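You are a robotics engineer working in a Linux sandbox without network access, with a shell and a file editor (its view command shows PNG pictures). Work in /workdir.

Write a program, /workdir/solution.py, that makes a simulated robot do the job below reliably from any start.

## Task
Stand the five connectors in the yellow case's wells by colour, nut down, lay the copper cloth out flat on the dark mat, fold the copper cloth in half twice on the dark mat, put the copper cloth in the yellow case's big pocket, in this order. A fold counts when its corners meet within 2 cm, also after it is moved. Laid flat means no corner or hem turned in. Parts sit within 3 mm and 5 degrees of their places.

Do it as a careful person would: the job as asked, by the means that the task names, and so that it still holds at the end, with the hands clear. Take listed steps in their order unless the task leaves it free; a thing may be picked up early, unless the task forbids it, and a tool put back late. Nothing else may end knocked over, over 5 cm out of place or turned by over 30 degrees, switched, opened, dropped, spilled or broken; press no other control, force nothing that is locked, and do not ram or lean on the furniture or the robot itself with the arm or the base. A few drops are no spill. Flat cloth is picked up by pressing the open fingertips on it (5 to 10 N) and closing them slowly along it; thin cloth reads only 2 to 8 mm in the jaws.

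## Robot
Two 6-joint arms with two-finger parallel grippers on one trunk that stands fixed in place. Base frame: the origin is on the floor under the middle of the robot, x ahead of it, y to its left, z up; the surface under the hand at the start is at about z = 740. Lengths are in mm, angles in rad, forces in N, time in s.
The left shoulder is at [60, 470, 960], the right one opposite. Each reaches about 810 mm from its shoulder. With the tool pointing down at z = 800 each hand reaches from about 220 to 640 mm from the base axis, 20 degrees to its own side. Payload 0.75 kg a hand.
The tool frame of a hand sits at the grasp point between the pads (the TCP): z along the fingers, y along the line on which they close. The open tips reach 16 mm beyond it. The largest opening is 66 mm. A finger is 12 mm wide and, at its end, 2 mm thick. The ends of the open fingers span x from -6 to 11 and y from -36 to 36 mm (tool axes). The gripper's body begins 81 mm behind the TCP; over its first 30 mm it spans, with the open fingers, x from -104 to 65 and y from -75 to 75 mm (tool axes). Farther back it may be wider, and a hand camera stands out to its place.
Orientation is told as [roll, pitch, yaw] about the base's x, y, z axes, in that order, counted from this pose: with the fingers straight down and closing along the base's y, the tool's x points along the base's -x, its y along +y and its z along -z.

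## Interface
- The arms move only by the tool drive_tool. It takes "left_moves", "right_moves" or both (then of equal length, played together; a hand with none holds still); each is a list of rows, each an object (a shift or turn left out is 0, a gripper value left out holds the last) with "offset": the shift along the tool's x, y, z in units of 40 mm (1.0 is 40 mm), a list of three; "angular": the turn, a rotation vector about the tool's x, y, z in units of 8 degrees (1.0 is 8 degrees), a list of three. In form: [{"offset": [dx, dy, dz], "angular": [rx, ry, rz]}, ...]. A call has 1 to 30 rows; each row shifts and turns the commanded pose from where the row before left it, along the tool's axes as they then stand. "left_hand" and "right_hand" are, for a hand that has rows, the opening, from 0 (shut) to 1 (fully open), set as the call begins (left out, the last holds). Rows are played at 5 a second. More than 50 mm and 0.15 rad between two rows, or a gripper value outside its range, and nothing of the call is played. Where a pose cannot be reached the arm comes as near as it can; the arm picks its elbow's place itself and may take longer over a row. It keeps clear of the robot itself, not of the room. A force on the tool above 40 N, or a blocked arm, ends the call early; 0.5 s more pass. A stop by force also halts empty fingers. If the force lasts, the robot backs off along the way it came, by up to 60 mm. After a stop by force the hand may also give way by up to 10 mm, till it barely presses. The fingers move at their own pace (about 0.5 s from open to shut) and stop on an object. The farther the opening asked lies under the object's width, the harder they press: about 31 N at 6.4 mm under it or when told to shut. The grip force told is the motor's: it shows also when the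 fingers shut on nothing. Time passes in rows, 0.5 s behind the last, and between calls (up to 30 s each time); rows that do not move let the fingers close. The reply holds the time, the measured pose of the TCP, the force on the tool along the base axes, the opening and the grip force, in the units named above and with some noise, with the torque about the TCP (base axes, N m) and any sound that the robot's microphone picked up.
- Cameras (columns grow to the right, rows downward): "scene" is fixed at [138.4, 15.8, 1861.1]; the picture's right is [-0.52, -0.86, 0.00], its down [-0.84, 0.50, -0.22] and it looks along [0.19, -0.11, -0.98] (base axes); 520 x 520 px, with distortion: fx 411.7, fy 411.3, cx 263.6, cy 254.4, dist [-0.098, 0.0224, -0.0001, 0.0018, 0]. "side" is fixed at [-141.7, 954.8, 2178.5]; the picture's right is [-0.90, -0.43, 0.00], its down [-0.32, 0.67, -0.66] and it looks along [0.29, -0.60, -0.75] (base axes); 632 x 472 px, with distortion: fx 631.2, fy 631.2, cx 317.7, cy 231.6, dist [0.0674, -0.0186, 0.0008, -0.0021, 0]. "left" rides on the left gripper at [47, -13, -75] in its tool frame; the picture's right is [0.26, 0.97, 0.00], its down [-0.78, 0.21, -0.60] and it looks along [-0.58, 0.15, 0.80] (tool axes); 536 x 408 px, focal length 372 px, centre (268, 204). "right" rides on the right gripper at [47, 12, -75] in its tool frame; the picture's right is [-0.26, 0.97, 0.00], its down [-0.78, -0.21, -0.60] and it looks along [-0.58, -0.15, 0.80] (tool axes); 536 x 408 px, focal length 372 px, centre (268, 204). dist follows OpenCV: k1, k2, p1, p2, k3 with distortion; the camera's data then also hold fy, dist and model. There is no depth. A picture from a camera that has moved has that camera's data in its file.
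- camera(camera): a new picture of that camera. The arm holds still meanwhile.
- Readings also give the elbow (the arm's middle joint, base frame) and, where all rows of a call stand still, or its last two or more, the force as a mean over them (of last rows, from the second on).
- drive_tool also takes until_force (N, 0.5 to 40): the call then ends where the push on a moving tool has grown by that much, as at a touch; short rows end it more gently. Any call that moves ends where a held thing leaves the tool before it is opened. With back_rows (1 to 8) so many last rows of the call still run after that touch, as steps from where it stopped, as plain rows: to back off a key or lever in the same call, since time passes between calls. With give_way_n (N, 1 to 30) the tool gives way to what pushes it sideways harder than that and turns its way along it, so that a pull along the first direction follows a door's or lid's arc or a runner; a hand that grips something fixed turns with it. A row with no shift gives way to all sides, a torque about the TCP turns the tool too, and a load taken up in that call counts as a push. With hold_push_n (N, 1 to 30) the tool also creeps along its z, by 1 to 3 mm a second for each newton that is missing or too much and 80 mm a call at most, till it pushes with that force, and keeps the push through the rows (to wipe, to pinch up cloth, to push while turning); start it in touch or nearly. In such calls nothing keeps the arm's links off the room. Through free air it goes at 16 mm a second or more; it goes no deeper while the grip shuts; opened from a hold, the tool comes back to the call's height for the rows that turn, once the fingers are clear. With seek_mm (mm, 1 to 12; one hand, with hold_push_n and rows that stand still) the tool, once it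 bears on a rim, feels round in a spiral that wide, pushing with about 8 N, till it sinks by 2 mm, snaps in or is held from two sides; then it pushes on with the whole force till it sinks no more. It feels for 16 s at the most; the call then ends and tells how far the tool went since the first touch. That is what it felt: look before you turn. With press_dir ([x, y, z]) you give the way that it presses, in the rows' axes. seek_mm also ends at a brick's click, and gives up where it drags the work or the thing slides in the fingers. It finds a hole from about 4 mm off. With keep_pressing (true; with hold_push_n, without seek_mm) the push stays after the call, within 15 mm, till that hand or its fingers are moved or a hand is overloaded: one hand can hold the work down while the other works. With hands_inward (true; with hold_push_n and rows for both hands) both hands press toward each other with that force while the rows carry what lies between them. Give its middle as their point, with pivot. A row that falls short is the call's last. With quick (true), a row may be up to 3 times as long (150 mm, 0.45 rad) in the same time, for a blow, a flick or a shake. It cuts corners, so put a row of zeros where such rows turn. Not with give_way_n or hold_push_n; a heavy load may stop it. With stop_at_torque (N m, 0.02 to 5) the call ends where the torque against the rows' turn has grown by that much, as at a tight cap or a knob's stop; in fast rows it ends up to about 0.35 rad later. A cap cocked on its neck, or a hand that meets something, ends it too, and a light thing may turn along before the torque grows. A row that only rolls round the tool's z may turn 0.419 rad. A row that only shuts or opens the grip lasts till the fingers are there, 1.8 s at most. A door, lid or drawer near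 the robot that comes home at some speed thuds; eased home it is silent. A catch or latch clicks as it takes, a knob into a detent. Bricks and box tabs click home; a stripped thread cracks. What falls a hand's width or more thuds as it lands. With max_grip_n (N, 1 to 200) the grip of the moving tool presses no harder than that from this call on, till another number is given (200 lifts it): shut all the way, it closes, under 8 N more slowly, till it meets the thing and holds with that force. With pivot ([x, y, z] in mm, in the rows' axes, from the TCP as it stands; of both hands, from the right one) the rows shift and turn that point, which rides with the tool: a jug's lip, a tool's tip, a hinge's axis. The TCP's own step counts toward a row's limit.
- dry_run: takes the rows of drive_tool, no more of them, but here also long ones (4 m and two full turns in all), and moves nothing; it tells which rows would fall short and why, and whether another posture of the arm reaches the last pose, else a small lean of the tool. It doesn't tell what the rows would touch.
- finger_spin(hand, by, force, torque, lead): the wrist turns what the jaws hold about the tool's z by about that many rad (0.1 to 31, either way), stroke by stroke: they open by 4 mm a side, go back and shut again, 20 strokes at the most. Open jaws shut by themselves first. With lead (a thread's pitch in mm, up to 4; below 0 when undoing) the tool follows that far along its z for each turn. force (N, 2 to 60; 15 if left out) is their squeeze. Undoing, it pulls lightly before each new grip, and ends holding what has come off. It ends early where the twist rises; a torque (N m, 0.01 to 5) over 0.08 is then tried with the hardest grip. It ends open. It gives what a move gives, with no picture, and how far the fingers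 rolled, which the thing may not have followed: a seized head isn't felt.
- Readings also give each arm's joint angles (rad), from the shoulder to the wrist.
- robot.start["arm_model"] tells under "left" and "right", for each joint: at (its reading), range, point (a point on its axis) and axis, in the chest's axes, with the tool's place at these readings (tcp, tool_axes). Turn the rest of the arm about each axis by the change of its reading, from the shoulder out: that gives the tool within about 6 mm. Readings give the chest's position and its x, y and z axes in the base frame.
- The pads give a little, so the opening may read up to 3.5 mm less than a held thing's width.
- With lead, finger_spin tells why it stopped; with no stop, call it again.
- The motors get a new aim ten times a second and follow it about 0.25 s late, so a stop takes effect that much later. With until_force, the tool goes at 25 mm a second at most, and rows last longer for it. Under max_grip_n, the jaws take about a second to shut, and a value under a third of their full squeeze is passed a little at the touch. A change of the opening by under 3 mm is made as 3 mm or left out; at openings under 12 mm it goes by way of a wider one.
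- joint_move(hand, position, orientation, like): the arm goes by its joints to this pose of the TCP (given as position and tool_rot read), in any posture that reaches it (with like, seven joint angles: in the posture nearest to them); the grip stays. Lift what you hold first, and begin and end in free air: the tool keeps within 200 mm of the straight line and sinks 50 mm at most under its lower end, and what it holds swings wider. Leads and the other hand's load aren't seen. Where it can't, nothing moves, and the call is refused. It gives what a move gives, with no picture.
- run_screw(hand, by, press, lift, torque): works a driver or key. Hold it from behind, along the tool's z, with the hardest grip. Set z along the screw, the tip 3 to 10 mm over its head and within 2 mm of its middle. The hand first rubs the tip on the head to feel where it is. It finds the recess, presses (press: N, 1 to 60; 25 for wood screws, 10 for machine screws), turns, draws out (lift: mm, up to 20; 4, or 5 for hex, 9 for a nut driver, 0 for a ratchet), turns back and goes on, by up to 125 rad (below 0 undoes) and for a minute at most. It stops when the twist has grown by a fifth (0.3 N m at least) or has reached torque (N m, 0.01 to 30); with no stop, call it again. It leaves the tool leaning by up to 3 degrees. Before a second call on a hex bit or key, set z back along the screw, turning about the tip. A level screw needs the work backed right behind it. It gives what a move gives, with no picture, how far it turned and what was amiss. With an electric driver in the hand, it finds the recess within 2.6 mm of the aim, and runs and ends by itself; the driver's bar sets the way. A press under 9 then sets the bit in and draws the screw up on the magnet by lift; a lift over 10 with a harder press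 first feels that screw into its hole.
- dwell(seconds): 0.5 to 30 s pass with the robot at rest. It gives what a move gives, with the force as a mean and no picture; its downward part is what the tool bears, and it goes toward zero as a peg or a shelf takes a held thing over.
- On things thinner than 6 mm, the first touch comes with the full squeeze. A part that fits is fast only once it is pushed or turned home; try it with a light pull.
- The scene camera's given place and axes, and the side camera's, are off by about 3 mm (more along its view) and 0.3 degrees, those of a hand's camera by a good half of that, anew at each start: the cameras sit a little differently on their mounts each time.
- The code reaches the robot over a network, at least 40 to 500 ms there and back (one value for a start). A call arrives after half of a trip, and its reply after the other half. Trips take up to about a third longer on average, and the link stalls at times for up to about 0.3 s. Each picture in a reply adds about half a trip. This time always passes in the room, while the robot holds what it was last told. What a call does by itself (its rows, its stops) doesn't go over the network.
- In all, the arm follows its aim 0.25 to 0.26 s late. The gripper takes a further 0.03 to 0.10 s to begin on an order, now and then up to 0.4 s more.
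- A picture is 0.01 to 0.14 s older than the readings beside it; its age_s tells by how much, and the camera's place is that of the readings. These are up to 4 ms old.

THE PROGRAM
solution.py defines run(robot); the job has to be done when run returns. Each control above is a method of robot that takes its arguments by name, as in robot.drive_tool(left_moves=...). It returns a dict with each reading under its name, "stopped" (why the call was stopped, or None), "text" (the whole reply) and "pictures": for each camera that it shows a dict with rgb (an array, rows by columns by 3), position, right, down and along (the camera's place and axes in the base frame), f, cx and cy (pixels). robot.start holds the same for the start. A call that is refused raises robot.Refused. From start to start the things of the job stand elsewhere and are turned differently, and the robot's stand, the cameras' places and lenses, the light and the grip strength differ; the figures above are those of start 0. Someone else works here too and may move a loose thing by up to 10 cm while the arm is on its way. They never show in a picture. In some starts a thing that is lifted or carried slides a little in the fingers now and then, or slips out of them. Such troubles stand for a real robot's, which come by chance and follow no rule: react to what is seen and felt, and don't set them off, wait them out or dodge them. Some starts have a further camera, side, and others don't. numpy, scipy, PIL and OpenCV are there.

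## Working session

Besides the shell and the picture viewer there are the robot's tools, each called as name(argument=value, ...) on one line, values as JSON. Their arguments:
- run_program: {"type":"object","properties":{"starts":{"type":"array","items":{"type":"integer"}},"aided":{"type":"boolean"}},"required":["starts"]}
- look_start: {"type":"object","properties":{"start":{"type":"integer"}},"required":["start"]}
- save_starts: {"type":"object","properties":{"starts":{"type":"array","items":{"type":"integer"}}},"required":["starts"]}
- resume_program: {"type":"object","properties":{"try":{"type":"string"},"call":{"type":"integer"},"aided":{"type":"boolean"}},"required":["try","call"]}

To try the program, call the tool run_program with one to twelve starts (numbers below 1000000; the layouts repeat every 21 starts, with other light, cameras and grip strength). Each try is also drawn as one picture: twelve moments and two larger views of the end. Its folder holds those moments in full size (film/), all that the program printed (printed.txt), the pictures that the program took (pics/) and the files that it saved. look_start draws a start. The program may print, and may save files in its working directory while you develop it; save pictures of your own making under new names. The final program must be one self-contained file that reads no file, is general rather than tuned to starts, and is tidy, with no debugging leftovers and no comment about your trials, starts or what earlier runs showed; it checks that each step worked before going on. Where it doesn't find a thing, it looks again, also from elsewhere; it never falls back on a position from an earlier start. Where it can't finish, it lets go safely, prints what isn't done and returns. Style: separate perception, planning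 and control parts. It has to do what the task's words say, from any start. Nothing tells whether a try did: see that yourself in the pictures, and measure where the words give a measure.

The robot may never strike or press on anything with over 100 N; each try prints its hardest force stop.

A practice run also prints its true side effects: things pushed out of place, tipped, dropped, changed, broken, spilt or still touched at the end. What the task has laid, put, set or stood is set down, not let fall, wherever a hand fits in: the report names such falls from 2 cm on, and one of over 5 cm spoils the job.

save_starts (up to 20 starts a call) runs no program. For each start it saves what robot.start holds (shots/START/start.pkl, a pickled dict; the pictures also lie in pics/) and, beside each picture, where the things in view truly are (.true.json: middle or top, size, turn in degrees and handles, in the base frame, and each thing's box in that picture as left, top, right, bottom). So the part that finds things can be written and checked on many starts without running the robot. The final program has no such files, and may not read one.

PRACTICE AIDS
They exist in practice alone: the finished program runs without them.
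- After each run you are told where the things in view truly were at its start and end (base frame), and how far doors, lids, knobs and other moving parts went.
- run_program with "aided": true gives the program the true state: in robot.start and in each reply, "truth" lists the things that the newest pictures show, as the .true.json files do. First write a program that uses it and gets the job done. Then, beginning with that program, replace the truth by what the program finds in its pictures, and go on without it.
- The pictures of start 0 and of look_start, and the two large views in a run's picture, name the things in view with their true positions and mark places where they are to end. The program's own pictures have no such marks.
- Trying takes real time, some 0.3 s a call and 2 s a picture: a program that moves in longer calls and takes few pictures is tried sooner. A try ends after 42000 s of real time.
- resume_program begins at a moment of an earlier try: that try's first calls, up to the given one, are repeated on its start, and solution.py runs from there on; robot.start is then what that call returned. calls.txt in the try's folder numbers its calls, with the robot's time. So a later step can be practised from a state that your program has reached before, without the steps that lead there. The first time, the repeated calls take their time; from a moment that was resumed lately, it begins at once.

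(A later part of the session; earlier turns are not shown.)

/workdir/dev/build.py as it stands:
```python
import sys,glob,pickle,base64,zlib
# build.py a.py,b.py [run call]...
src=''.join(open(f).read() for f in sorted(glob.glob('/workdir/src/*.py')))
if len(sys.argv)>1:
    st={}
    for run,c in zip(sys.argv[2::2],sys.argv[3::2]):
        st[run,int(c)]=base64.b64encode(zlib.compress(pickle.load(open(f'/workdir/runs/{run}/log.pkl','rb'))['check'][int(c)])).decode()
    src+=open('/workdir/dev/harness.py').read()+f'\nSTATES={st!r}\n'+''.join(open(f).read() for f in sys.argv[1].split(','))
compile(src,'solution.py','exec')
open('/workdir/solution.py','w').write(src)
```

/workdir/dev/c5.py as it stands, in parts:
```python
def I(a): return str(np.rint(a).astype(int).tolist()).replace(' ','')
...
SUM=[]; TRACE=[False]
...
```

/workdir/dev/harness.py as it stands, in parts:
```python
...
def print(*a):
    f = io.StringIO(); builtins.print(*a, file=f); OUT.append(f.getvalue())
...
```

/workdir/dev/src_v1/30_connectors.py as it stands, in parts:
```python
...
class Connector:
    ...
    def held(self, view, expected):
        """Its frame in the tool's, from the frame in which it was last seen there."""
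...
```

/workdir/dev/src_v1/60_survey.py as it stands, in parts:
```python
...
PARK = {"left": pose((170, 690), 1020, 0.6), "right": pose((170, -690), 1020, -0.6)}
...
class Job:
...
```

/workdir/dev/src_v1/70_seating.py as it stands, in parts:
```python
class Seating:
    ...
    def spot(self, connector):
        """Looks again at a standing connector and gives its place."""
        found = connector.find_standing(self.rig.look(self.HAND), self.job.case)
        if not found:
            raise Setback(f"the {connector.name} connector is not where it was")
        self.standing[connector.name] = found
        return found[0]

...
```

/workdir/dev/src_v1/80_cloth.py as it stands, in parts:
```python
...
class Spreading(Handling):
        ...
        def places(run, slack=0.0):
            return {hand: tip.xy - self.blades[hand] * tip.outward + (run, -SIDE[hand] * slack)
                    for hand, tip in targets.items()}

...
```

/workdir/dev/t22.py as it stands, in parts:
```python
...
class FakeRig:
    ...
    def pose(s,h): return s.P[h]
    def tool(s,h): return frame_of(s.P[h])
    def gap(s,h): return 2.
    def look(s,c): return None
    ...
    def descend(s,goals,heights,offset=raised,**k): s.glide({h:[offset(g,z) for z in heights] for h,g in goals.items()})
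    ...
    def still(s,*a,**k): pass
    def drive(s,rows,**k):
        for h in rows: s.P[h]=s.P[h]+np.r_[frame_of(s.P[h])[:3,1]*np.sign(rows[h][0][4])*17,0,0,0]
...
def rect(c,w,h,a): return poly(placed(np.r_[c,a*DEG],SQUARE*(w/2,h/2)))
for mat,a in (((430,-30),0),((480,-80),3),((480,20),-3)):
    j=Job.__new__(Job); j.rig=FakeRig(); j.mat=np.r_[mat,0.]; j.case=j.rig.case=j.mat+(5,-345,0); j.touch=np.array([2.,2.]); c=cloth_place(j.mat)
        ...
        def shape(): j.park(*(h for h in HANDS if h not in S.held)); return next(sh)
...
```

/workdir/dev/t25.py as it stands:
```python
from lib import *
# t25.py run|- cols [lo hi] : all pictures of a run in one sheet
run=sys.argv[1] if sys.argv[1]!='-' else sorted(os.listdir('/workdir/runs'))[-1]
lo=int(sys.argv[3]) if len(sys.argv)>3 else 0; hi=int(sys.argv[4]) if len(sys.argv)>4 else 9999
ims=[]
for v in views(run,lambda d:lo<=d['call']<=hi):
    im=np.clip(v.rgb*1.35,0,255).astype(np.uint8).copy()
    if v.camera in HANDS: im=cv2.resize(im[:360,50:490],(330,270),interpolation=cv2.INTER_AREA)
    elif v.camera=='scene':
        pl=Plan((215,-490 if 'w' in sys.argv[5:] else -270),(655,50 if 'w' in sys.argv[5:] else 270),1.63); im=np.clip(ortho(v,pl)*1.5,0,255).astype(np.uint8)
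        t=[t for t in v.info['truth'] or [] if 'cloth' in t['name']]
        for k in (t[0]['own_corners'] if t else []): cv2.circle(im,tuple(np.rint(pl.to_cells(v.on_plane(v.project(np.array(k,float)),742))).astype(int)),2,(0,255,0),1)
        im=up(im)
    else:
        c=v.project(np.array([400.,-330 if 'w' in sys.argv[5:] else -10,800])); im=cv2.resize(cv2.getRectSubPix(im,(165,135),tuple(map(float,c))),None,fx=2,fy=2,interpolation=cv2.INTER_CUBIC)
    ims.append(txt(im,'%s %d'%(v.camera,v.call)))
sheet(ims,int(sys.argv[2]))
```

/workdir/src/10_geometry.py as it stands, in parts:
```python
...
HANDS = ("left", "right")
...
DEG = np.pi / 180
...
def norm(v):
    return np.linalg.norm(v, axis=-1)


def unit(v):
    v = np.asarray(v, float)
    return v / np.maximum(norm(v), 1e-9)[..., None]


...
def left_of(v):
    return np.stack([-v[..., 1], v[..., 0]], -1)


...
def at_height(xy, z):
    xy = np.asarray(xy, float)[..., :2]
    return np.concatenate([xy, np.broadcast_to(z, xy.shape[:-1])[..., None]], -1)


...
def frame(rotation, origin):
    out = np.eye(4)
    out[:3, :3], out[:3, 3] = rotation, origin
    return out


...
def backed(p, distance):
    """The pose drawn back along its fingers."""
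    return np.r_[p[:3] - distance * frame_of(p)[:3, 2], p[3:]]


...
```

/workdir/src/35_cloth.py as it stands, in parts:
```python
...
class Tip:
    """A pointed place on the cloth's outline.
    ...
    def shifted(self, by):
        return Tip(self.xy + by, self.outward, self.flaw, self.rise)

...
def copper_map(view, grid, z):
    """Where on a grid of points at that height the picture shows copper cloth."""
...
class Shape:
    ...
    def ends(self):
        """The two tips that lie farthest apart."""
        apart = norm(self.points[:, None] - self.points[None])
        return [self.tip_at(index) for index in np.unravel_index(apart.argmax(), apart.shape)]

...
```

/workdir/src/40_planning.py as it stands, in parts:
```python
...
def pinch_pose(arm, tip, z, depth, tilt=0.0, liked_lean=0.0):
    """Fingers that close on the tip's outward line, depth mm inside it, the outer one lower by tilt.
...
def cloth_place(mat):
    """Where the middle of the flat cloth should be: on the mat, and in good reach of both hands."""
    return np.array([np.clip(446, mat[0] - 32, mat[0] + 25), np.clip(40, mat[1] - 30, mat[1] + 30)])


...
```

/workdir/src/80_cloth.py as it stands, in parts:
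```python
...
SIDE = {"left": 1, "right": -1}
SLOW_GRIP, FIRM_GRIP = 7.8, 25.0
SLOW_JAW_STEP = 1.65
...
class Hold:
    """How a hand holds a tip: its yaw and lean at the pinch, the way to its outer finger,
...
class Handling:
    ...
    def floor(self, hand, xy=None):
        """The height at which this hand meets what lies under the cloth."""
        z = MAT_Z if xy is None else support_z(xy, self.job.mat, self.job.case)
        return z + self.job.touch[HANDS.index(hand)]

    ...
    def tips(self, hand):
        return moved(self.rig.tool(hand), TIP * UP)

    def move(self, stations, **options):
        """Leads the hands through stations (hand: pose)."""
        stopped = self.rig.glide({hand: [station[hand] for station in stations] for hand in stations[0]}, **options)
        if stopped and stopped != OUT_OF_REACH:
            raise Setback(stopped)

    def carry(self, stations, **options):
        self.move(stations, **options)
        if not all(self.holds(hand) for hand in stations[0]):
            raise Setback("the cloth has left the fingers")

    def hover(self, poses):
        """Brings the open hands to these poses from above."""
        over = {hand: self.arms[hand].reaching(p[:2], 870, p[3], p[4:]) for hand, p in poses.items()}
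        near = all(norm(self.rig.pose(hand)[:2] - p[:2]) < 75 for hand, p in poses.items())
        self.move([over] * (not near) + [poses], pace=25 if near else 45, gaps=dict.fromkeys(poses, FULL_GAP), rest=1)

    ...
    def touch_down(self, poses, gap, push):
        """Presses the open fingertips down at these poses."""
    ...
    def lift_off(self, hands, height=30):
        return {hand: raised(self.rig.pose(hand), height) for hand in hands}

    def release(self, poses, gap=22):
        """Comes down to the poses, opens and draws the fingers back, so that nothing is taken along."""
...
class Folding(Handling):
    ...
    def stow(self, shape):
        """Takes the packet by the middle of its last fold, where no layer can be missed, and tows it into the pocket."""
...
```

View /workdir/pics/a.png

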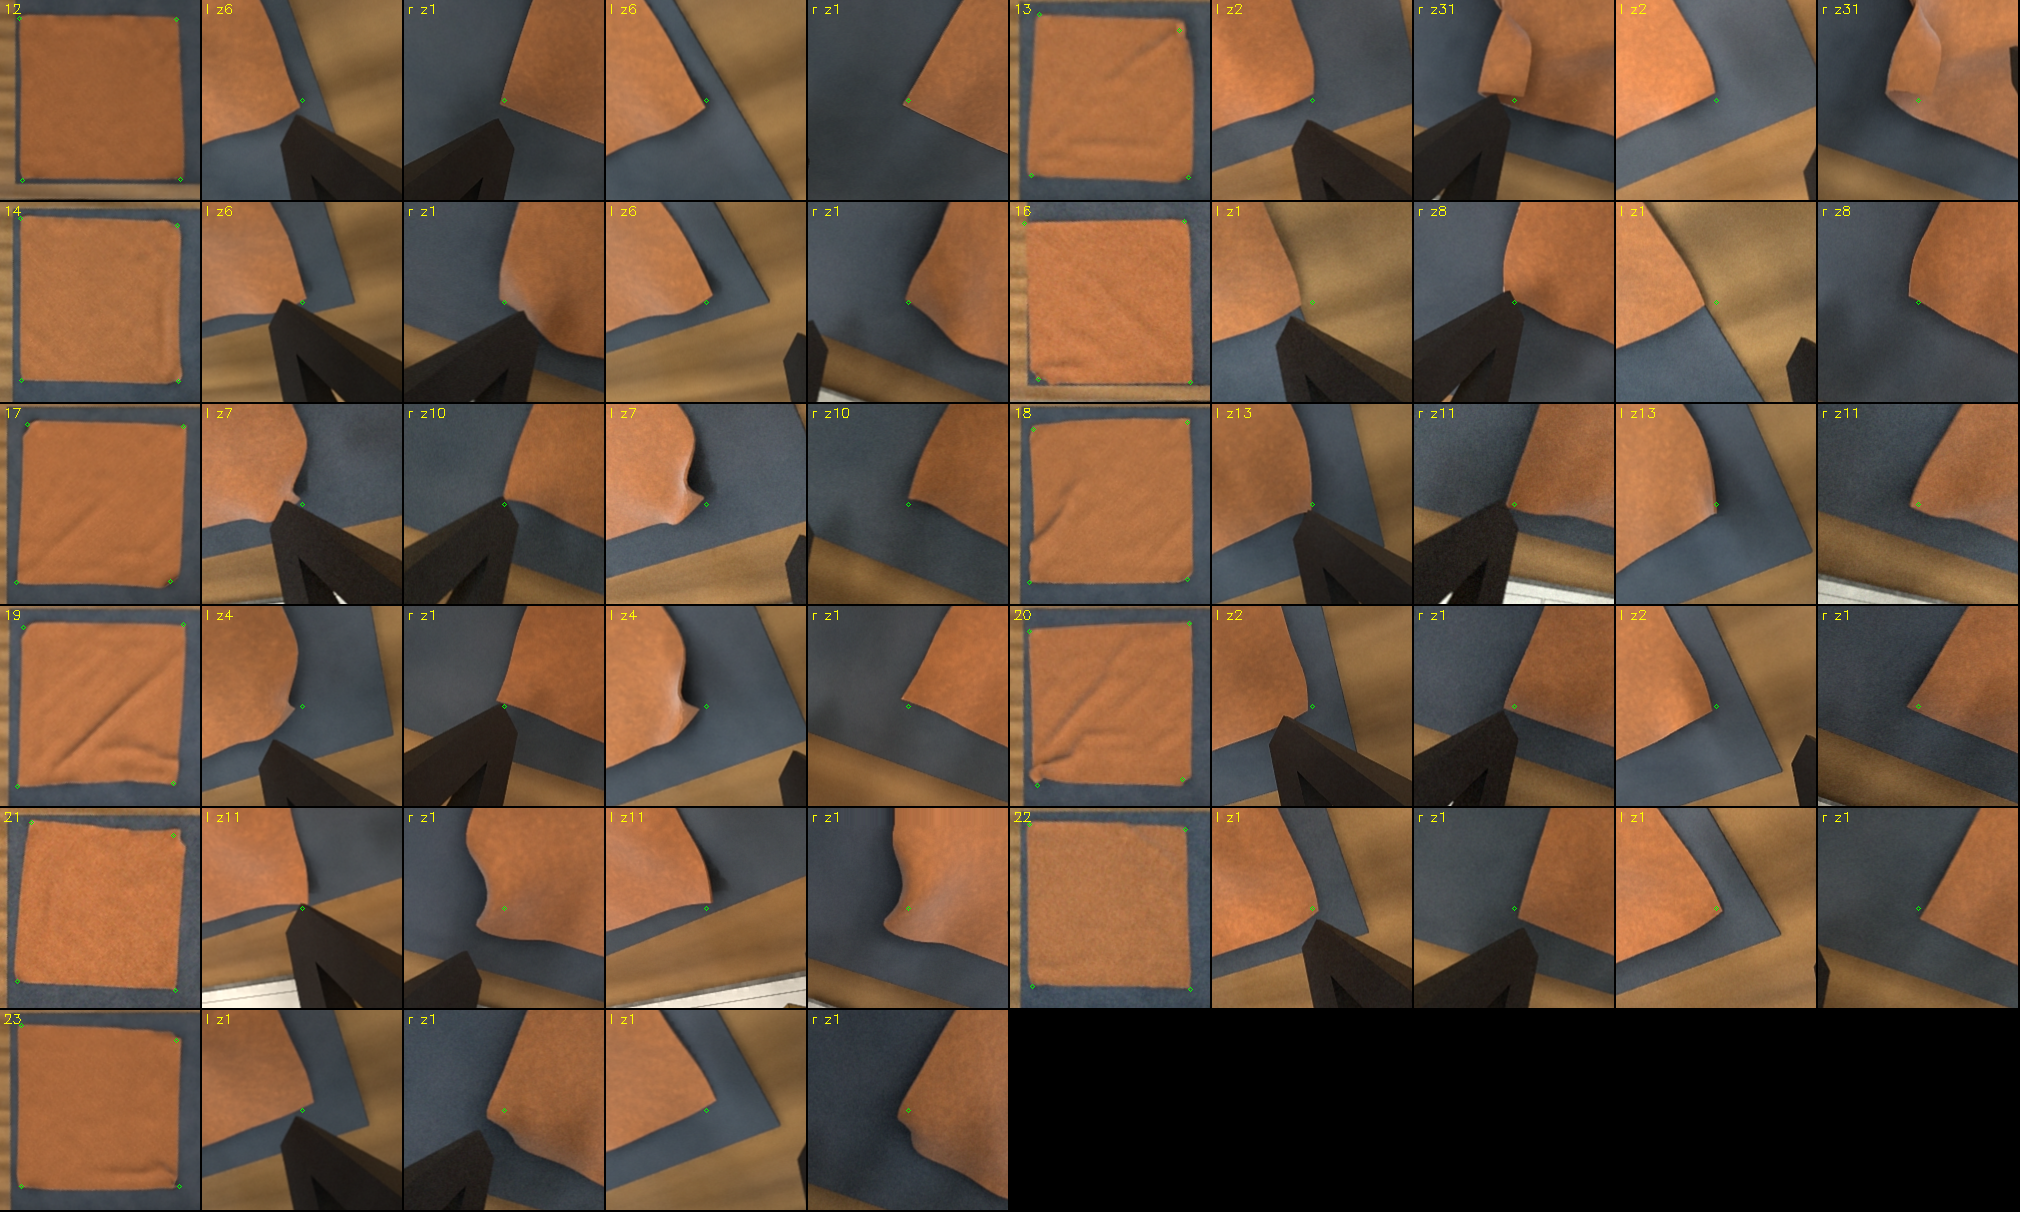

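```bash
cd /workdir/dev; cat > c6.py <<'E'

class Halving(Folding):
    def tuck(self, spots, gap=42, push=5, leans=None, edge=()):
        "spots: hand -> Tip whose outward is the closing line"
        leans = leans or {}
        poses = {hand: pinch_pose(self.arms[hand], tip, self.floor(hand, tip.xy), 17 if hand in edge else 0, 5*DEG if hand in edge else 0, leans.get(hand, 0.0)) for hand, tip in spots.items()}
        self.hover({hand: backed(p, 42) for hand, p in poses.items()})
        self.rig.descend(poses, [30, 20], backed)
        self.touch_down(poses, gap, push)
        self.held.update({hand: Hold(self.rig.pose(hand), gap, spots[hand]) for hand in spots})
        rows = {}; count = int(gap / 2 / SLOW_JAW_STEP) + 4
        for hand in spots:
            inward = -np.sign(self.rig.tool(hand)[:2, 1] @ self.held[hand].outer)
            runs = 3 + np.minimum(SLOW_JAW_STEP * np.arange(1, count + 1), self.rig.gap(hand) / 2)
            rows[hand] = [np.r_[0, 0, 0, 0, inward * step * (hand in edge), 0] for step in np.diff(runs, prepend=0)]
        shut = dict.fromkeys(spots, 0)
        self.rig.drive(rows, gaps=shut, hold_push_n=push, max_grip_n=SLOW_GRIP)
        self.rig.still(spots, 2, gaps=shut, hold_push_n=push, max_grip_n=FIRM_GRIP)
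        trace(self,'shut',list(spots))

    def drape(self, ends, trailing, tilts, drop=None):
        drop = drop or dict.fromkeys(ends, 0)
        starts = {hand: self.tips(hand)[:2] for hand in ends}; turns = dict.fromkeys(ends, 0.0)
        def station(places, height, share):
            return {hand: self.station({hand: xy}, height + drop[hand]*min(1,height/100), turns, {hand: self.held[hand].lean + share * tilts[hand] * trailing})[hand] for hand, xy in places.items()}
        def over(run, height, share=0.0): return station({hand: xy + run * trailing for hand, xy in ends.items()}, height, share)
        self.carry([self.lift_off(ends, 20), station(starts, 175, 0), over(235, 170)], pace=16, rest=3)
        self.rig.look('scene'); tell(self.job,'hang'); side(self)
        self.carry([over(200, 140), over(140, 115), over(70, 72, .3), over(15, 30, .8)], pace=16)
        tell(self.job,'low')
        self.release(over(0, 12, 1.0))

    def halve(self, shape):
        near_right, far_right, far_left, near_left = shape.frame()
        a, b = (near_left + far_left) / 2, (near_right + far_right) / 2
        along = unit(a - b); closing = -left_of(along)
        self.tuck({'left': Tip(a - 12 * along, closing), 'right': Tip(b + 12 * along, closing)})
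        half = norm(self.tips('left') - self.tips('right')) / 2 + 1; y = cloth_place(self.job.mat)[1]
        self.drape({hand: np.array([318, y + SIDE[hand] * half]) for hand in HANDS}, np.array([1., 0]), dict.fromkeys(HANDS, .4))

    def quarter(self, shape):
        near_right, far_right, far_left, near_left = shape.frame()
        a, b = (near_left + near_right) / 2, (far_left + far_right) / 2
        along = unit(b - a)
        self.tuck({'left': Tip(a + 10 * along, left_of(along)), 'right': Tip(b, along)}, 46, leans={'left': .45}, edge=['right'])
        span = norm(self.tips('left') - self.tips('right')) + 1
        self.drape({'left': np.array([315, -85]), 'right': np.array([315 + span, -100])}, np.array([0., 1]), {'left': .15, 'right': .3}, {'left': 0, 'right': 15})
def side(self):
    try: self.rig.look('side')
    except Exception: pass
for n,s in (('halve','F1'),('quarter','F2')): _wrap(Halving,n,short=s)
E
cat > e34.py <<'E'
def experiment(job):
    try:
        F=Halving(job); shape=F.shape()
        F.halve(shape); shape=F.shape(); F.quarter(shape); shape=F.shape(); F.stow(shape); F.shape()
    finally: builtins.print(*SUM)
E
cat > t34.py <<'E'
exec(open('t22.py').read().split("for mat,a in")[0])
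def trace(*a): pass
def tell(*a): pass
def _wrap(*a,**k): pass
exec(open(sys.argv[1]).read())
for mat,a in (((430,-30),0),((480,-80),3),((480,20),-3)):
    j=Job.__new__(Job); j.rig=FakeRig(); j.mat=np.r_[mat,0.]; j.case=j.rig.case=j.mat+(5,-345,0); j.touch=np.array([2.,2.]); c=cloth_place(j.mat)
    F=Halving(j); sq=rect(c,322,322,a)
    for name,f in (('F1',lambda:F.halve(sq)),('F2',lambda:F.quarter(rect((382,c[1]),163,324,0))),('W',lambda:F.stow(rect((385,-20),163,163,a)))):
        j.rig.P=dict(PARK); j.rig.log=[]; j.rig.q={}; F.held={}
        try: f()
        except Setback as e: print('SETBACK',e)
        L=j.rig.log
        if L: print(mat,a,name,'room',min(l[0] for l in L),'bad',sum(l[1] for l in L),'jump',max(l[2] for l in L),'posts',min(l[3] for l in L))
        if name+str(mat[1]) in sys.argv[1:]:
            for l in L: print('    ',str(l).replace(' ',''))
E
python3 t34.py c6.py F2-30; grep -n "FOLD_ONCE" ../runs/051_start{22,12,16,19}/log.txt; head -3 ../runs/051_start22/calls.txt; sed -n 103,106p ../runs/051_start22/calls.txt; ls ../runs/051_start{22,12,16,19}/pics/000*side*png
```

```text
(430, -30) 0 F1 room (48, (5, 5)) bad 0 jump 21 posts 65
(430, -30) 0 F2 room (-13, (5, 2)) bad 0 jump 40 posts 50
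     ((36,(5,2)),0,40,126,{'l':([291,0,126],[0,26,0]),'r':([452,-8,126],[90,-4,15])})
     ((28,(5,2)),0,1,90,{'l':([298,0,40],[0,26,0]),'r':([450,-4,41],[90,-5,14])})
     ((22,(5,2)),0,0,79,{'l':([303,0,29],[0,26,0]),'r':([449,-1,30],[90,-5,14])})
     ((17,(5,2)),0,0,70,{'l':([308,0,20],[0,26,0]),'r':([448,1,20],[90,-5,14])})
     ((8,(5,2)),0,0,64,{'l':([316,0,14],[0,26,0]),'r':([446,6,13],[90,-5,14])})
     ((8,(5,2)),0,0,55,{'l':([316,0,5],[0,26,0]),'r':([446,6,4],[90,-5,14])})
     ((8,(5,2)),0,0,50,{'l':([316,0,0],[0,26,0]),'r':([446,6,-1],[90,-5,14])})
     ((-5,(5,2)),0,8,53,{'l':([316,0,20],[0,26,0]),'r':([430,6,20],[90,-5,14])})
     ((-13,(5,2)),0,4,90,{'l':([316,0,174],[0,26,0]),'r':([430,6,189],[90,-3,16])})
     ((-9,(5,2)),0,6,208,{'l':([315,150,169],[0,26,0]),'r':([429,135,184],[90,11,40])})
     ((0,(5,5)),0,1,189,{'l':([315,115,139],[0,26,0]),'r':([429,100,154],[90,6,31])})
     ((3,(5,2)),0,2,164,{'l':([315,55,114],[0,26,0]),'r':([429,40,129],[90,-1,19])})
     ((3,(5,2)),0,5,121,{'l':([315,-15,71],[0,26,3]),'r':([429,-30,82],[90,-5,19])})
     ((4,(5,2)),0,6,78,{'l':([315,-70,29],[0,26,7]),'r':([429,-85,33],[90,-5,28])})
     ((15,(5,2)),0,1,66,{'l':([315,-85,23],[0,29,2]),'r':([429,-100,25],[90,-5,31])})
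     ((32,(5,2)),0,0,59,{'l':([315,-85,16],[0,29,2]),'r':([429,-100,18],[90,-5,31])})
     ((32,(5,2)),0,0,54,{'l':([315,-85,11],[0,29,2]),'r':([429,-100,13],[90,-5,31])})
     ((35,(5,2)),0,1,58,{'l':([296,-87,46],[0,29,2]),'r':([433,-121,47],[90,-5,31])})
     ((58,(5,2)),0,0,92,{'l':([296,-87,76],[0,29,2]),'r':([433,-121,77],[90,-5,31])})
(430, -30) 0 W room (671, (3, 2)) bad 0 jump 23 posts 70
(480, -80) 3 F1 room (48, (5, 5)) bad 0 jump 24 posts 65
(480, -80) 3 F2 room (-22, (5, 2)) bad 0 jump 42 posts 50
(480, -80) 3 W room (672, (3, 2)) bad 0 jump 23 posts 70
(480, 20) -3 F1 room (48, (5, 5)) bad 0 jump 23 posts 65
(480, 20) -3 F2 room (3, (5, 2)) bad 0 jump 38 posts 33
(480, 20) -3 W room (671, (3, 2)) bad 0 jump 24 posts 52
../runs/051_start22/log.txt:23:[104] FOLD_ONCE 
../runs/051_start12/log.txt:23:[104] FOLD_ONCE 
../runs/051_start16/log.txt:40:[175] FOLD_ONCE 
../runs/051_start19/log.txt:57:[228] FOLD_ONCE 
1 4.6 s drive_tool
2 4.8 s camera
3 10.9 s drive_tool
103 202.3 s drive_tool
104 202.4 s camera
105 207.1 s drive_tool
106 207.3 s camera
../runs/051_start12/pics/000_side.png
../runs/051_start16/pics/000_side.png
../runs/051_start19/pics/000_side.png
../runs/051_start22/pics/000_side.png
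```

```bash
cd /workdir/dev; sed -i "s/leans={'left': .45}/leans={'left': .63}/; s/np.array(\[318, y/np.array([326, y/; s/np.array(\[315, -85\])/np.array([325, -85])/; s/315 + span/325 + span/" c6.py; sed -i 's/rect((382,c\[1\])/rect((388,c[1])/' t34.py; python3 t34.py c6.py; python3 build.py c5.py,c6.py,e34.py 051_start22 103 051_start12 103
```

```text
(430, -30) 0 F1 room (48, (5, 5)) bad 0 jump 21 posts 65
(430, -30) 0 F2 room (12, (5, 2)) bad 0 jump 45 posts 34
(430, -30) 0 W room (671, (3, 2)) bad 0 jump 23 posts 70
(480, -80) 3 F1 room (48, (5, 5)) bad 0 jump 24 posts 65
(480, -80) 3 F2 room (2, (5, 2)) bad 0 jump 47 posts 34
(480, -80) 3 W room (672, (3, 2)) bad 0 jump 23 posts 70
(480, 20) -3 F1 room (48, (5, 5)) bad 0 jump 23 posts 65
(480, 20) -3 F2 room (26, (5, 2)) bad 0 jump 41 posts 30
(480, 20) -3 W room (671, (3, 2)) bad 0 jump 24 posts 52
```

resume_program(try="051_start22", call=103, aided=true)

```text
start 22: the program ran to its end; ended at 331 s after 66 calls; force stops 0; side effects: none; picture: runs/052_start22/film.png
truly, at the start (base frame, mm): red attenuator middle [255.0, -479.0, 768.0], turned -88.0 degrees; orange attenuator middle [253.0, -360.0, 768.0], turned -36.0 degrees; blue attenuator middle [227.0, -282.0, 768.0], turned -95.0 degrees; white finned load middle [350.0, -569.0, 769.0], turned 108.0 degrees; green stub aerial middle [292.0, -560.0, 780.0], turned -145.0 degrees; copper cloth middle [443.0, 336.0, 757.0], its own corners [[533.0, 379.0, 741.0], [437.0, 352.0, 741.0], [334.0, 273.0, 741.0], [510.0, 322.0, 741.0]], 21% lying open; dark mat top [430.0, -30.0, 742.0], turned -90.0 degrees; yellow case's big pocket top [465.0, -375.0, 744.0], turned -90.0 degrees; yellow case middle [435.0, -375.0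, 757.0], turned -90.0 degrees
truly, at the end (base frame, mm): red attenuator middle [255.0, -479.0, 768.0], turned -88.0 degrees; orange attenuator middle [253.0, -360.0, 768.0], turned -36.0 degrees; blue attenuator middle [227.0, -282.0, 768.0], turned -95.0 degrees; white finned load middle [350.0, -569.0, 769.0], turned 108.0 degrees; green stub aerial middle [292.0, -560.0, 780.0], turned -145.0 degrees; copper cloth middle [453.0, -341.0, 760.0], its own corners [[394.0, -215.0, 743.0], [558.0, -327.0, 749.0], [561.0, -307.0, 748.0], [460.0, -236.0, 743.0]], 32% lying open; dark mat top [430.0, -30.0, 742.0], turned -90.0 degrees; yellow case's big pocket top [466.0, -375.0, 744.0], turned -90.0 degrees
98 (316/316) F1 51 (12/12) F2 32 (120/120) W 32 (199/199)
```

resume_program(try="051_start12", call=103, aided=true)

```text
start 12: the program ran to its end; ended at 338 s after 63 calls; force stops 0; side effects: none; picture: runs/053_start12/film.png
truly, at the start (base frame, mm): red attenuator middle [469.0, -589.0, 768.0], turned -82.0 degrees; orange attenuator middle [304.0, -462.0, 768.0], turned -127.0 degrees; blue attenuator middle [280.0, -304.0, 768.0], turned -98.0 degrees; white finned load middle [301.0, -533.0, 769.0], turned 56.0 degrees; green stub aerial middle [291.0, -406.0, 780.0], turned -31.0 degrees; copper cloth middle [393.0, 267.0, 758.0], its own corners [[489.0, 307.0, 744.0], [394.0, 281.0, 741.0], [291.0, 200.0, 741.0], [455.0, 246.0, 741.0]], 21% lying open; dark mat top [480.0, -30.0, 742.0], turned -90.0 degrees; yellow case's big pocket top [515.0, -375.0, 744.0], turned -90.0 degrees; yellow case middle [485.0, -375.0, 757.0], turned -90.0 degrees
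truly, at the end (base frame, mm): red attenuator middle [469.0, -589.0, 768.0], turned -82.0 degrees; orange attenuator middle [304.0, -462.0, 768.0], turned -127.0 degrees; blue attenuator middle [280.0, -304.0, 768.0], turned -98.0 degrees; white finned load middle [301.0, -533.0, 769.0], turned 56.0 degrees; green stub aerial middle [291.0, -406.0, 780.0], turned -31.0 degrees; copper cloth middle [482.0, -352.0, 762.0], its own corners [[444.0, -228.0, 758.0], [586.0, -345.0, 751.0], [573.0, -292.0, 745.0], [462.0, -221.0, 762.0]], 31% lying open; dark mat top [480.0, -30.0, 742.0], turned -90.0 degrees; yellow case's big pocket top [515.0, -375.0, 744.0], turned -90.0 degrees
98 (316/316) F1 50 (6/8) F2 31 (129/129) W 31 (184/184)
```

```bash
cd /workdir/runs; ls -ld --time-style=full-iso 052* 053*; for R in $(ls | tail -2); do cat $R/log.txt | sed 's/, /,/g'; done
```

```text
drwxr-xr-x 4 agent agent 4096 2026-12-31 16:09:15.546786227 +0000 052_start22
drwxr-xr-x 4 agent agent 4096 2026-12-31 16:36:14.822713507 +0000 053_start12
resumed ('051_start22',103) 202.3 202.3
[104] SHAPE 1.025/0.98 len 464 h 219 true [[281,-164,743],[602,-154,743],[611,159,743],[288,152,753]]
      frame [[284,-164],[607,-155],[621,163],[289,161]] [324,319,332,325] ['Tip([295,153],125,f9)','Tip([615,158],38,f8)']
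      MEET xy 316 xyz 316
[104] HALVE 
   touch 42 l miss[-1,0,1] at[454,150] yaw -92 lean 0 r miss[2,2,0] at[448,-146] yaw 88 lean 0
   [116] shut l g8.8 at[457,148,4]  | r g1.9 at[446,-146,2] 
[118] hang t=230 gaps 7.8 1.7 ([[547,-167,757],[554,-154,763],[575,163,759],[552,152,758]],0.09,916.0)
[120] low t=235 gaps 7.8 1.7 ([[485,-165,743],[483,-153,745],[481,165,747],[478,159,743]],0.48,776.0)
[127] SHAPE 0.523/0.51 len 364 h 141 true [[470,-164,743],[468,-152,745],[466,166,747],[464,161,743]]
      frame [[315,-160],[476,-165],[478,172],[309,164]] [161,336,169,324] ['Tip([329,-148],-139,f18)','Tip([470,167],29,f8)','Tip([315,160],150,f7)']
      MEET xy 12 xyz 12
[127] QUARTER 
   touch 46 l miss[2,-4,3] at[330,-3] yaw 1 lean 36 r miss[2,1,2] at[462,11] yaw 91 lean 20
   [138] shut l g4.2 at[332,-5,9]  | r g12.1 at[447,7,4] 
[140] hang t=273 gaps 4.1 11.9 ([[345,51,743],[451,118,786],[464,163,763],[398,83,746]],0.14,919.0)
[142] low t=278 gaps 4.1 12.1 ([[345,51,743],[454,26,744],[467,75,745],[398,82,743]],0.29,788.0)
[149] SHAPE 0.322/0.32 len 258 h 133 true [[344,51,743],[457,11,745],[464,56,744],[395,84,743]]
      frame [[314,-96],[462,-122],[476,102],[255,79]] [150,224,222,185] ['Tip([461,58],71,f46)','Tip([275,56],131,f30)']
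      MEET xy 120 xyz 120
[149] STOW 
   touch 48 r miss[1,2,1] at[391,-96] yaw -10 lean 6
   gaps [2.0]
   took {r:Tip([388,-109],-99,f0)}
[169] SHAPE 0.287/0.32 len 293 h 92 true [[394,-215,743],[558,-327,749],[561,-307,748],[460,-236,743]]
      frame [[424,-446],[536,-467],[570,-259],[361,-211]] [114,211,214,243] ['Tip([553,-310],70,f53)','Tip([389,-224],154,f30)','Tip([508,-260],36,f18)','Tip([434,-435],-135,f14)','Tip([416,-372],-164,f10)']
      MEET xy 199 xyz 199
resumed ('051_start12',103) 210.1 210.1
[104] SHAPE 1.031/0.98 len 459 h 224 true [[286,-156,750],[607,-148,743],[608,166,748],[285,160,747]]
      frame [[286,-166],[612,-152],[616,165],[288,164]] [327,317,329,330] ['Tip([292,-159],-129,f9)','Tip([608,-148],-43,f6)']
      MEET xy 316 xyz 316
[104] HALVE 
   touch 42 l miss[-1,1,1] at[451,153] yaw -91 lean 0 r miss[-1,0,-1] at[448,-147] yaw 89 lean 0
   [115] shut l g2.1 at[452,150,2]  | r g2.2 at[450,-144,0] 
[117] hang t=238 gaps 2.0 2.1 ([[548,-161,759],[552,-155,765],[565,163,760],[540,152,759]],0.11,920.0)
[119] low t=243 gaps 2.0 2.0 ([[479,-163,743],[481,-157,744],[481,164,749],[480,159,743]],0.49,781.0)
[126] SHAPE 0.520/0.5 len 369 h 141 true [[465,-163,743],[467,-157,744],[465,164,749],[464,159,743]]
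      frame [[314,-165],[475,-166],[477,165],[311,157]] [161,331,167,322] ['Tip([468,-161],-31,f9)','Tip([470,160],36,f9)']
      MEET xy 6 xyz 8
[126] QUARTER 
   touch 46 l miss[4,0,2] at[333,-3] yaw 1 lean 36 r miss[2,1,1] at[461,6] yaw 91 lean 20
   [137] shut l g2.3 at[331,-8,8]  | r g11.5 at[449,1,3] 
[139] hang t=281 gaps 1.8 11.4 ([[350,38,743],[431,120,787],[445,216,785],[391,87,744]],0.17,925.0)
[141] low t=286 gaps 1.8 11.3 ([[365,44,743],[460,9,750],[456,77,743],[391,90,743]],0.29,795.0)
[148] SHAPE 0.312/0.31 len 247 h 126 true [[365,43,743],[462,-6,750],[447,57,743],[385,97,743]]
      frame [[311,-108],[479,-137],[441,120],[272,57]] [170,260,181,170] ['Tip([400,92],34,f50)','Tip([449,-123],-24,f32)','Tip([282,48],138,f13)','Tip([321,-103],-148,f11)','Tip([460,-59],-6,f8)']
      MEET xy 129 xyz 129
[148] STOW 
   touch 48 r miss[1,1,0] at[398,-110] yaw -10 lean 6
   gaps [2.9]
   took {r:Tip([395,-122],-99,f0)}
[166] SHAPE 0.320/0.31 len 290 h 127 true [[444,-228,758],[586,-345,751],[573,-292,745],[462,-221,762]]
      frame [[571,-541],[586,-325],[469,-225],[314,-321]] [216,154,182,339] ['Tip([572,-476],-90,f64)','Tip([355,-311],-166,f42)','Tip([388,-367],-61,f34)','Tip([419,-284],120,f27)','Tip([449,-407],-147,f23)','Tip([533,-296],61,f18)','Tip([575,-337],7,f11)','Tip([507,-478],-92,f7)']
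      MEET xy 184 xyz 184
```

```bash
cd /workdir/dev; python3 t25.py 052_start22 6 110 150; cp ../pics/a.png ../pics/b.png; python3 t25.py 053_start12 6 110 150; python3 -c "
import cv2,numpy as np
a=cv2.imread('/workdir/pics/a.png');b=cv2.imread('/workdir/pics/b.png');cv2.imwrite('/workdir/pics/a.png',np.vstack([b,a]))"
```

```text
(no output)
```

View /workdir/pics/a.png

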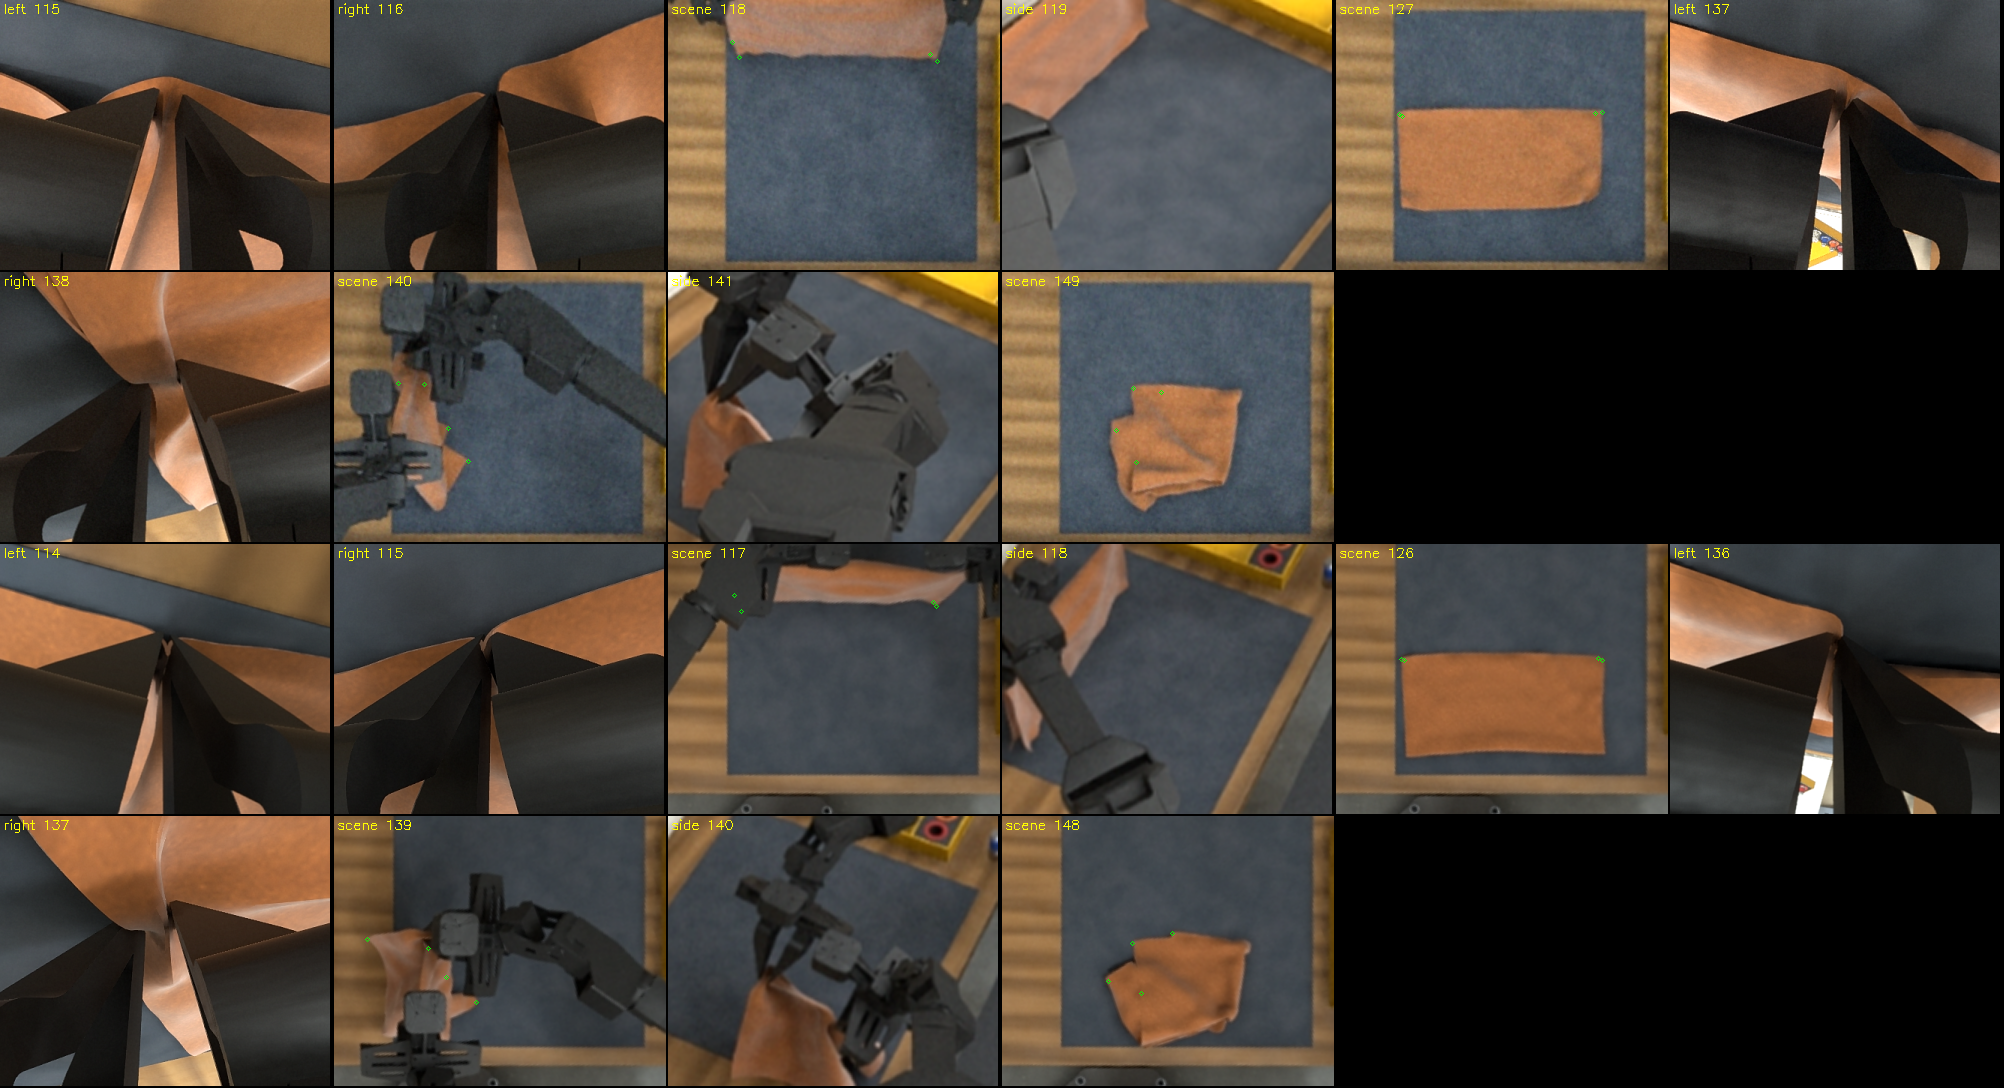

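```bash
cd /workdir/dev; cat > c6.py <<'E'

def hem_near(view, spot, z, slack=25):
    runs, across = np.arange(-slack, slack, 0.5), np.arange(-14, 14.1, 2)
    grid = spot.xy + runs[None, :, None] * spot.outward + across[:, None, None] * left_of(spot.outward)
    ends = [runs[line > 0].max() for line in copper_map(view, grid, z) if line.any()]
    return spot.shifted(np.median(ends) * spot.outward) if len(ends) > 5 and np.median(ends) < slack - 2 else None

class Halving(Folding):
    GAP=42; PEEL=16; BITE=4
    def tuck_pose(self, hand, hem, inside, lean):
        return pinch_pose(self.arms[hand], Tip(hem.xy - inside * hem.outward, left_of(hem.outward)), self.floor(hand, hem.xy), 0, 0, lean)

    def find_hems(self, hems, leans):
        self.hover({hand: backed(self.tuck_pose(hand, hem, 0, leans[hand]), 42) for hand, hem in hems.items()})
        found = {hand: hem_near(self.rig.look(hand), hem, self.floor(hand)) or hem for hand, hem in hems.items()}
        print('   hems', *[I(found[h].xy-hems[h].xy) for h in hems])
        return found

    def peel(self, hand, hem, lean):
        p = self.tuck_pose(hand, hem, 9, lean)
        self.rig.descend({hand: p}, [30, 20], backed)
        self.touch_down({hand: p}, self.GAP, 5)
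        step = self.rig.tool(hand)[:3, :3].T @ at_height(-hem.outward, 0.0)
        self.rig.look(hand); a=self.tips(hand)
        self.rig.drive({hand: [np.r_[0, 0, 0, step * s] for s in [4] + [1.6] * int(self.PEEL / 1.6) + [0]]}, hold_push_n=5)
        self.rig.look(hand); print('   peeled',I(self.tips(hand)-a))
        self.move([self.lift_off([hand], 25)], pace=12)

    def tuck(self, hems, insides, leans, push=5):
        poses = {hand: self.tuck_pose(hand, hem, insides[hand], leans[hand]) for hand, hem in hems.items()}
        self.rig.descend(poses, [30, 20], backed)
        self.touch_down(poses, self.GAP, push); trace(self,'down',list(hems))
        self.held.update({hand: Hold(self.rig.pose(hand), self.GAP, hems[hand]) for hand in hems})
        shut = dict.fromkeys(hems, 0)
        self.rig.still(hems, int(self.GAP / 2 / SLOW_JAW_STEP) + 4, gaps=shut, hold_push_n=push, max_grip_n=SLOW_GRIP)
        self.rig.still(hems, 2, gaps=shut, hold_push_n=push, max_grip_n=FIRM_GRIP)
        trace(self,'shut',list(hems))

    def drape(self, ends, trailing, tilts):
        starts = {hand: self.tips(hand)[:2] for hand in ends}; turns = dict.fromkeys(ends, 0.0)
        def station(places, height, share):
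            return self.station(places, height, turns, {hand: self.held[hand].lean + share * tilts[hand] * trailing for hand in ends})
        def over(run, height, share=0.0): return station({hand: xy + run * trailing for hand, xy in ends.items()}, height, share)
        self.carry([self.lift_off(ends, 20), station(starts, 175, 0), over(235, 170)], pace=16, rest=3)
        self.rig.look('scene'); tell(self.job,'hang'); side(self)
        self.carry([over(200, 140), over(140, 115), over(70, 72, .3), over(15, 30, .8)], pace=16)
        self.rig.look('left'); tell(self.job,'low')
        self.release(over(0, 12, 1.0))

    def halve(self, shape):
        near_right, far_right, far_left, near_left = shape.frame()
        a, b = (near_left + far_left) / 2, (near_right + far_right) / 2
        leans = dict.fromkeys(HANDS, 0.0)
        hems = self.find_hems({'left': Tip(a, a - b), 'right': Tip(b, b - a)}, leans)
        self.tuck(hems, dict.fromkeys(HANDS, 10), leans)
        half = norm(self.tips('left') - self.tips('right')) / 2 + 1; y = cloth_place(self.job.mat)[1]
        self.drape({hand: np.array([326, y + SIDE[hand] * half]) for hand in HANDS}, np.array([1., 0]), dict.fromkeys(HANDS, .4))

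    def quarter(self, shape):
        near_right, far_right, far_left, near_left = shape.frame()
        a, b = (near_left + near_right) / 2, (far_left + far_right) / 2
        leans = {'left': .63, 'right': .12}
        hem = self.find_hems({'right': Tip(b, b - a)}, leans)['right']
        self.peel('right', hem, leans['right'])
        hems = self.find_hems({'left': Tip(a, a - b), 'right': hem}, leans)
        self.tuck(hems, {'left': 7, 'right': self.BITE}, leans)
        span = norm(self.tips('left') - self.tips('right')) + 1
        self.drape({'left': np.array([325, -130]), 'right': np.array([325 + span, -130])}, np.array([0., 1]), {'left': .2, 'right': .4})
def side(self):
    try: self.rig.look('side')
    except Exception: pass
for n,s in (('halve','F1'),('quarter','F2')): _wrap(Halving,n,short=s)
E
sed -i 's/^exec(open(sys.argv\[1\]).read())/exec(open(sys.argv[1]).read()); hem_near=lambda v,s,z:s; print=lambda *a:None if str(a[0]).startswith("   h") or str(a[0]).startswith("   p") else sys.stdout.write(" ".join(map(str,a))+"\\n"); I=str/' t34.py;  python3 t34.py c6.py F2-30
```

```text
(430, -30) 0 F1 room (52, (5, 5)) bad 0 jump 21 posts 65
(430, -30) 0 F2 room (12, (5, 9)) bad 8 jump 46 posts 26
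     ((583,(3,2)),0,38,127,{'r':([458,0,126],[0,17,0])})
     ((586,(3,2)),0,2,104,{'r':([463,0,41],[0,17,0])})
     ((609,(3,2)),0,0,98,{'r':([459,0,30],[0,14,0])})
     ((613,(3,2)),0,0,88,{'r':([462,0,20],[0,14,0])})
     ((617,(3,2)),0,0,81,{'r':([466,0,13],[0,14,0])})
     ((621,(3,2)),0,0,72,{'r':([466,0,4],[0,14,0])})
     ((624,(3,2)),0,0,67,{'r':([466,0,-1],[0,14,0])})
     ((602,(3,2)),8,0,70,{'r':([466,17,24],[0,14,0])})
     ((56,(5,9)),0,46,104,{'l':([278,0,126],[0,36,0]),'r':([458,0,126],[0,17,0])})
     ((53,(5,9)),0,2,70,{'l':([288,0,37],[0,36,0]),'r':([463,0,41],[0,17,0])})
     ((47,(5,9)),0,0,60,{'l':([302,0,27],[0,36,0]),'r':([463,0,29],[0,15,0])})
     ((43,(5,9)),0,0,52,{'l':([308,0,19],[0,36,0]),'r':([466,0,20],[0,15,0])})
     ((36,(5,9)),0,0,48,{'l':([320,0,15],[0,36,0]),'r':([472,0,12],[0,15,0])})
     ((36,(5,9)),0,0,39,{'l':([320,0,6],[0,36,0]),'r':([472,0,3],[0,15,0])})
     ((36,(5,9)),0,0,34,{'l':([320,0,1],[0,36,0]),'r':([472,0,-2],[0,15,0])})
     ((36,(5,9)),0,0,36,{'l':([320,0,21],[0,36,0]),'r':([472,0,18],[0,15,0])})
     ((22,(5,9)),0,3,73,{'l':([320,0,174],[0,36,0]),'r':([472,0,173],[0,20,5])})
     ((12,(5,9)),0,4,200,{'l':([325,105,169],[0,36,0]),'r':([478,105,168],[0,33,24])})
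     ((12,(5,9)),0,1,172,{'l':([325,70,139],[0,36,0]),'r':([478,70,138],[0,28,16])})
     ((12,(5,9)),0,2,147,{'l':([325,10,114],[0,36,0]),'r':([478,10,113],[0,19,4])})
     ((28,(5,9)),0,6,104,{'l':([325,-60,71],[0,36,3]),'r':([478,-60,70],[0,15,7])})
     ((42,(5,9)),0,4,50,{'l':([325,-115,29],[0,42,-5]),'r':([478,-115,28],[0,15,18])})
     ((78,(5,9)),0,3,38,{'l':([325,-130,23],[0,45,-12]),'r':([478,-130,22],[0,15,23])})
     ((87,(0,7)),0,0,31,{'l':([325,-130,16],[0,45,-12]),'r':([478,-130,15],[0,15,23])})
     ((87,(0,7)),0,0,26,{'l':([325,-130,11],[0,45,-12]),'r':([478,-130,10],[0,15,23])})
     ((90,(0,7)),0,1,29,{'l':([297,-122,38],[0,45,-12]),'r':([468,-145,46],[0,15,23])})
     ((109,(5,2)),0,1,57,{'l':([297,-122,68],[0,45,-12]),'r':([468,-145,76],[0,15,23])})
(430, -30) 0 W room (671, (3, 2)) bad 0 jump 23 posts 70
(480, -80) 3 F1 room (52, (5, 5)) bad 0 jump 23 posts 65
(480, -80) 3 F2 room (36, (5, 9)) bad 0 jump 48 posts 26
(480, -80) 3 W room (672, (3, 2)) bad 0 jump 23 posts 70
(480, 20) -3 F1 room (52, (5, 5)) bad 0 jump 22 posts 65
(480, 20) -3 F2 room (-44, (5, 9)) bad 0 jump 42 posts 26
(480, 20) -3 W room (671, (3, 2)) bad 0 jump 24 posts 52
```

```bash
cd /workdir/dev; sed -i 's/; F.stow(shape); F.shape()//' e34.py; python3 build.py c5.py,c6.py,e34.py 051_start12 103
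```

```text
(no output)
```

resume_program(try="051_start12", call=103, aided=true)

```text
start 12: the program ran to its end; ended at 320 s after 67 calls; force stops 0; side effects: none; picture: runs/054_start12/film.png
truly, at the start (base frame, mm): red attenuator middle [469.0, -589.0, 768.0], turned -82.0 degrees; orange attenuator middle [304.0, -462.0, 768.0], turned -127.0 degrees; blue attenuator middle [280.0, -304.0, 768.0], turned -98.0 degrees; white finned load middle [301.0, -533.0, 769.0], turned 56.0 degrees; green stub aerial middle [291.0, -406.0, 780.0], turned -31.0 degrees; copper cloth middle [393.0, 267.0, 758.0], its own corners [[489.0, 307.0, 744.0], [394.0, 281.0, 741.0], [291.0, 200.0, 741.0], [455.0, 246.0, 741.0]], 21% lying open; dark mat top [480.0, -30.0, 742.0], turned -90.0 degrees; yellow case's big pocket top [515.0, -375.0, 744.0], turned -90.0 degrees; yellow case middle [485.0, -375.0, 757.0], turned -90.0 degrees
truly, at the end (base frame, mm): red attenuator middle [469.0, -589.0, 768.0], turned -82.0 degrees; orange attenuator middle [304.0, -462.0, 768.0], turned -127.0 degrees; blue attenuator middle [280.0, -304.0, 768.0], turned -98.0 degrees; green stub aerial middle [291.0, -406.0, 780.0], turned -31.0 degrees; copper cloth middle [395.0, -63.0, 747.0], its own corners [[473.0, 11.0, 744.0], [469.0, 1.0, 743.0], [472.0, 11.0, 749.0], [477.0, 11.0, 745.0]], 25% lying open; dark mat top [480.0, -30.0, 742.0], turned -90.0 degrees; yellow case's big pocket top [515.0, -375.0, 744.0], turned -90.0 degrees; yellow case middle [485.0, -375.0, 757.0], turned -90.0 degrees; leaflet middle [848.0, -120.0, 873.0], turned -90.0 degrees
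98 (316/316) F1 50 (6/6) F2 25 (13/13)
```

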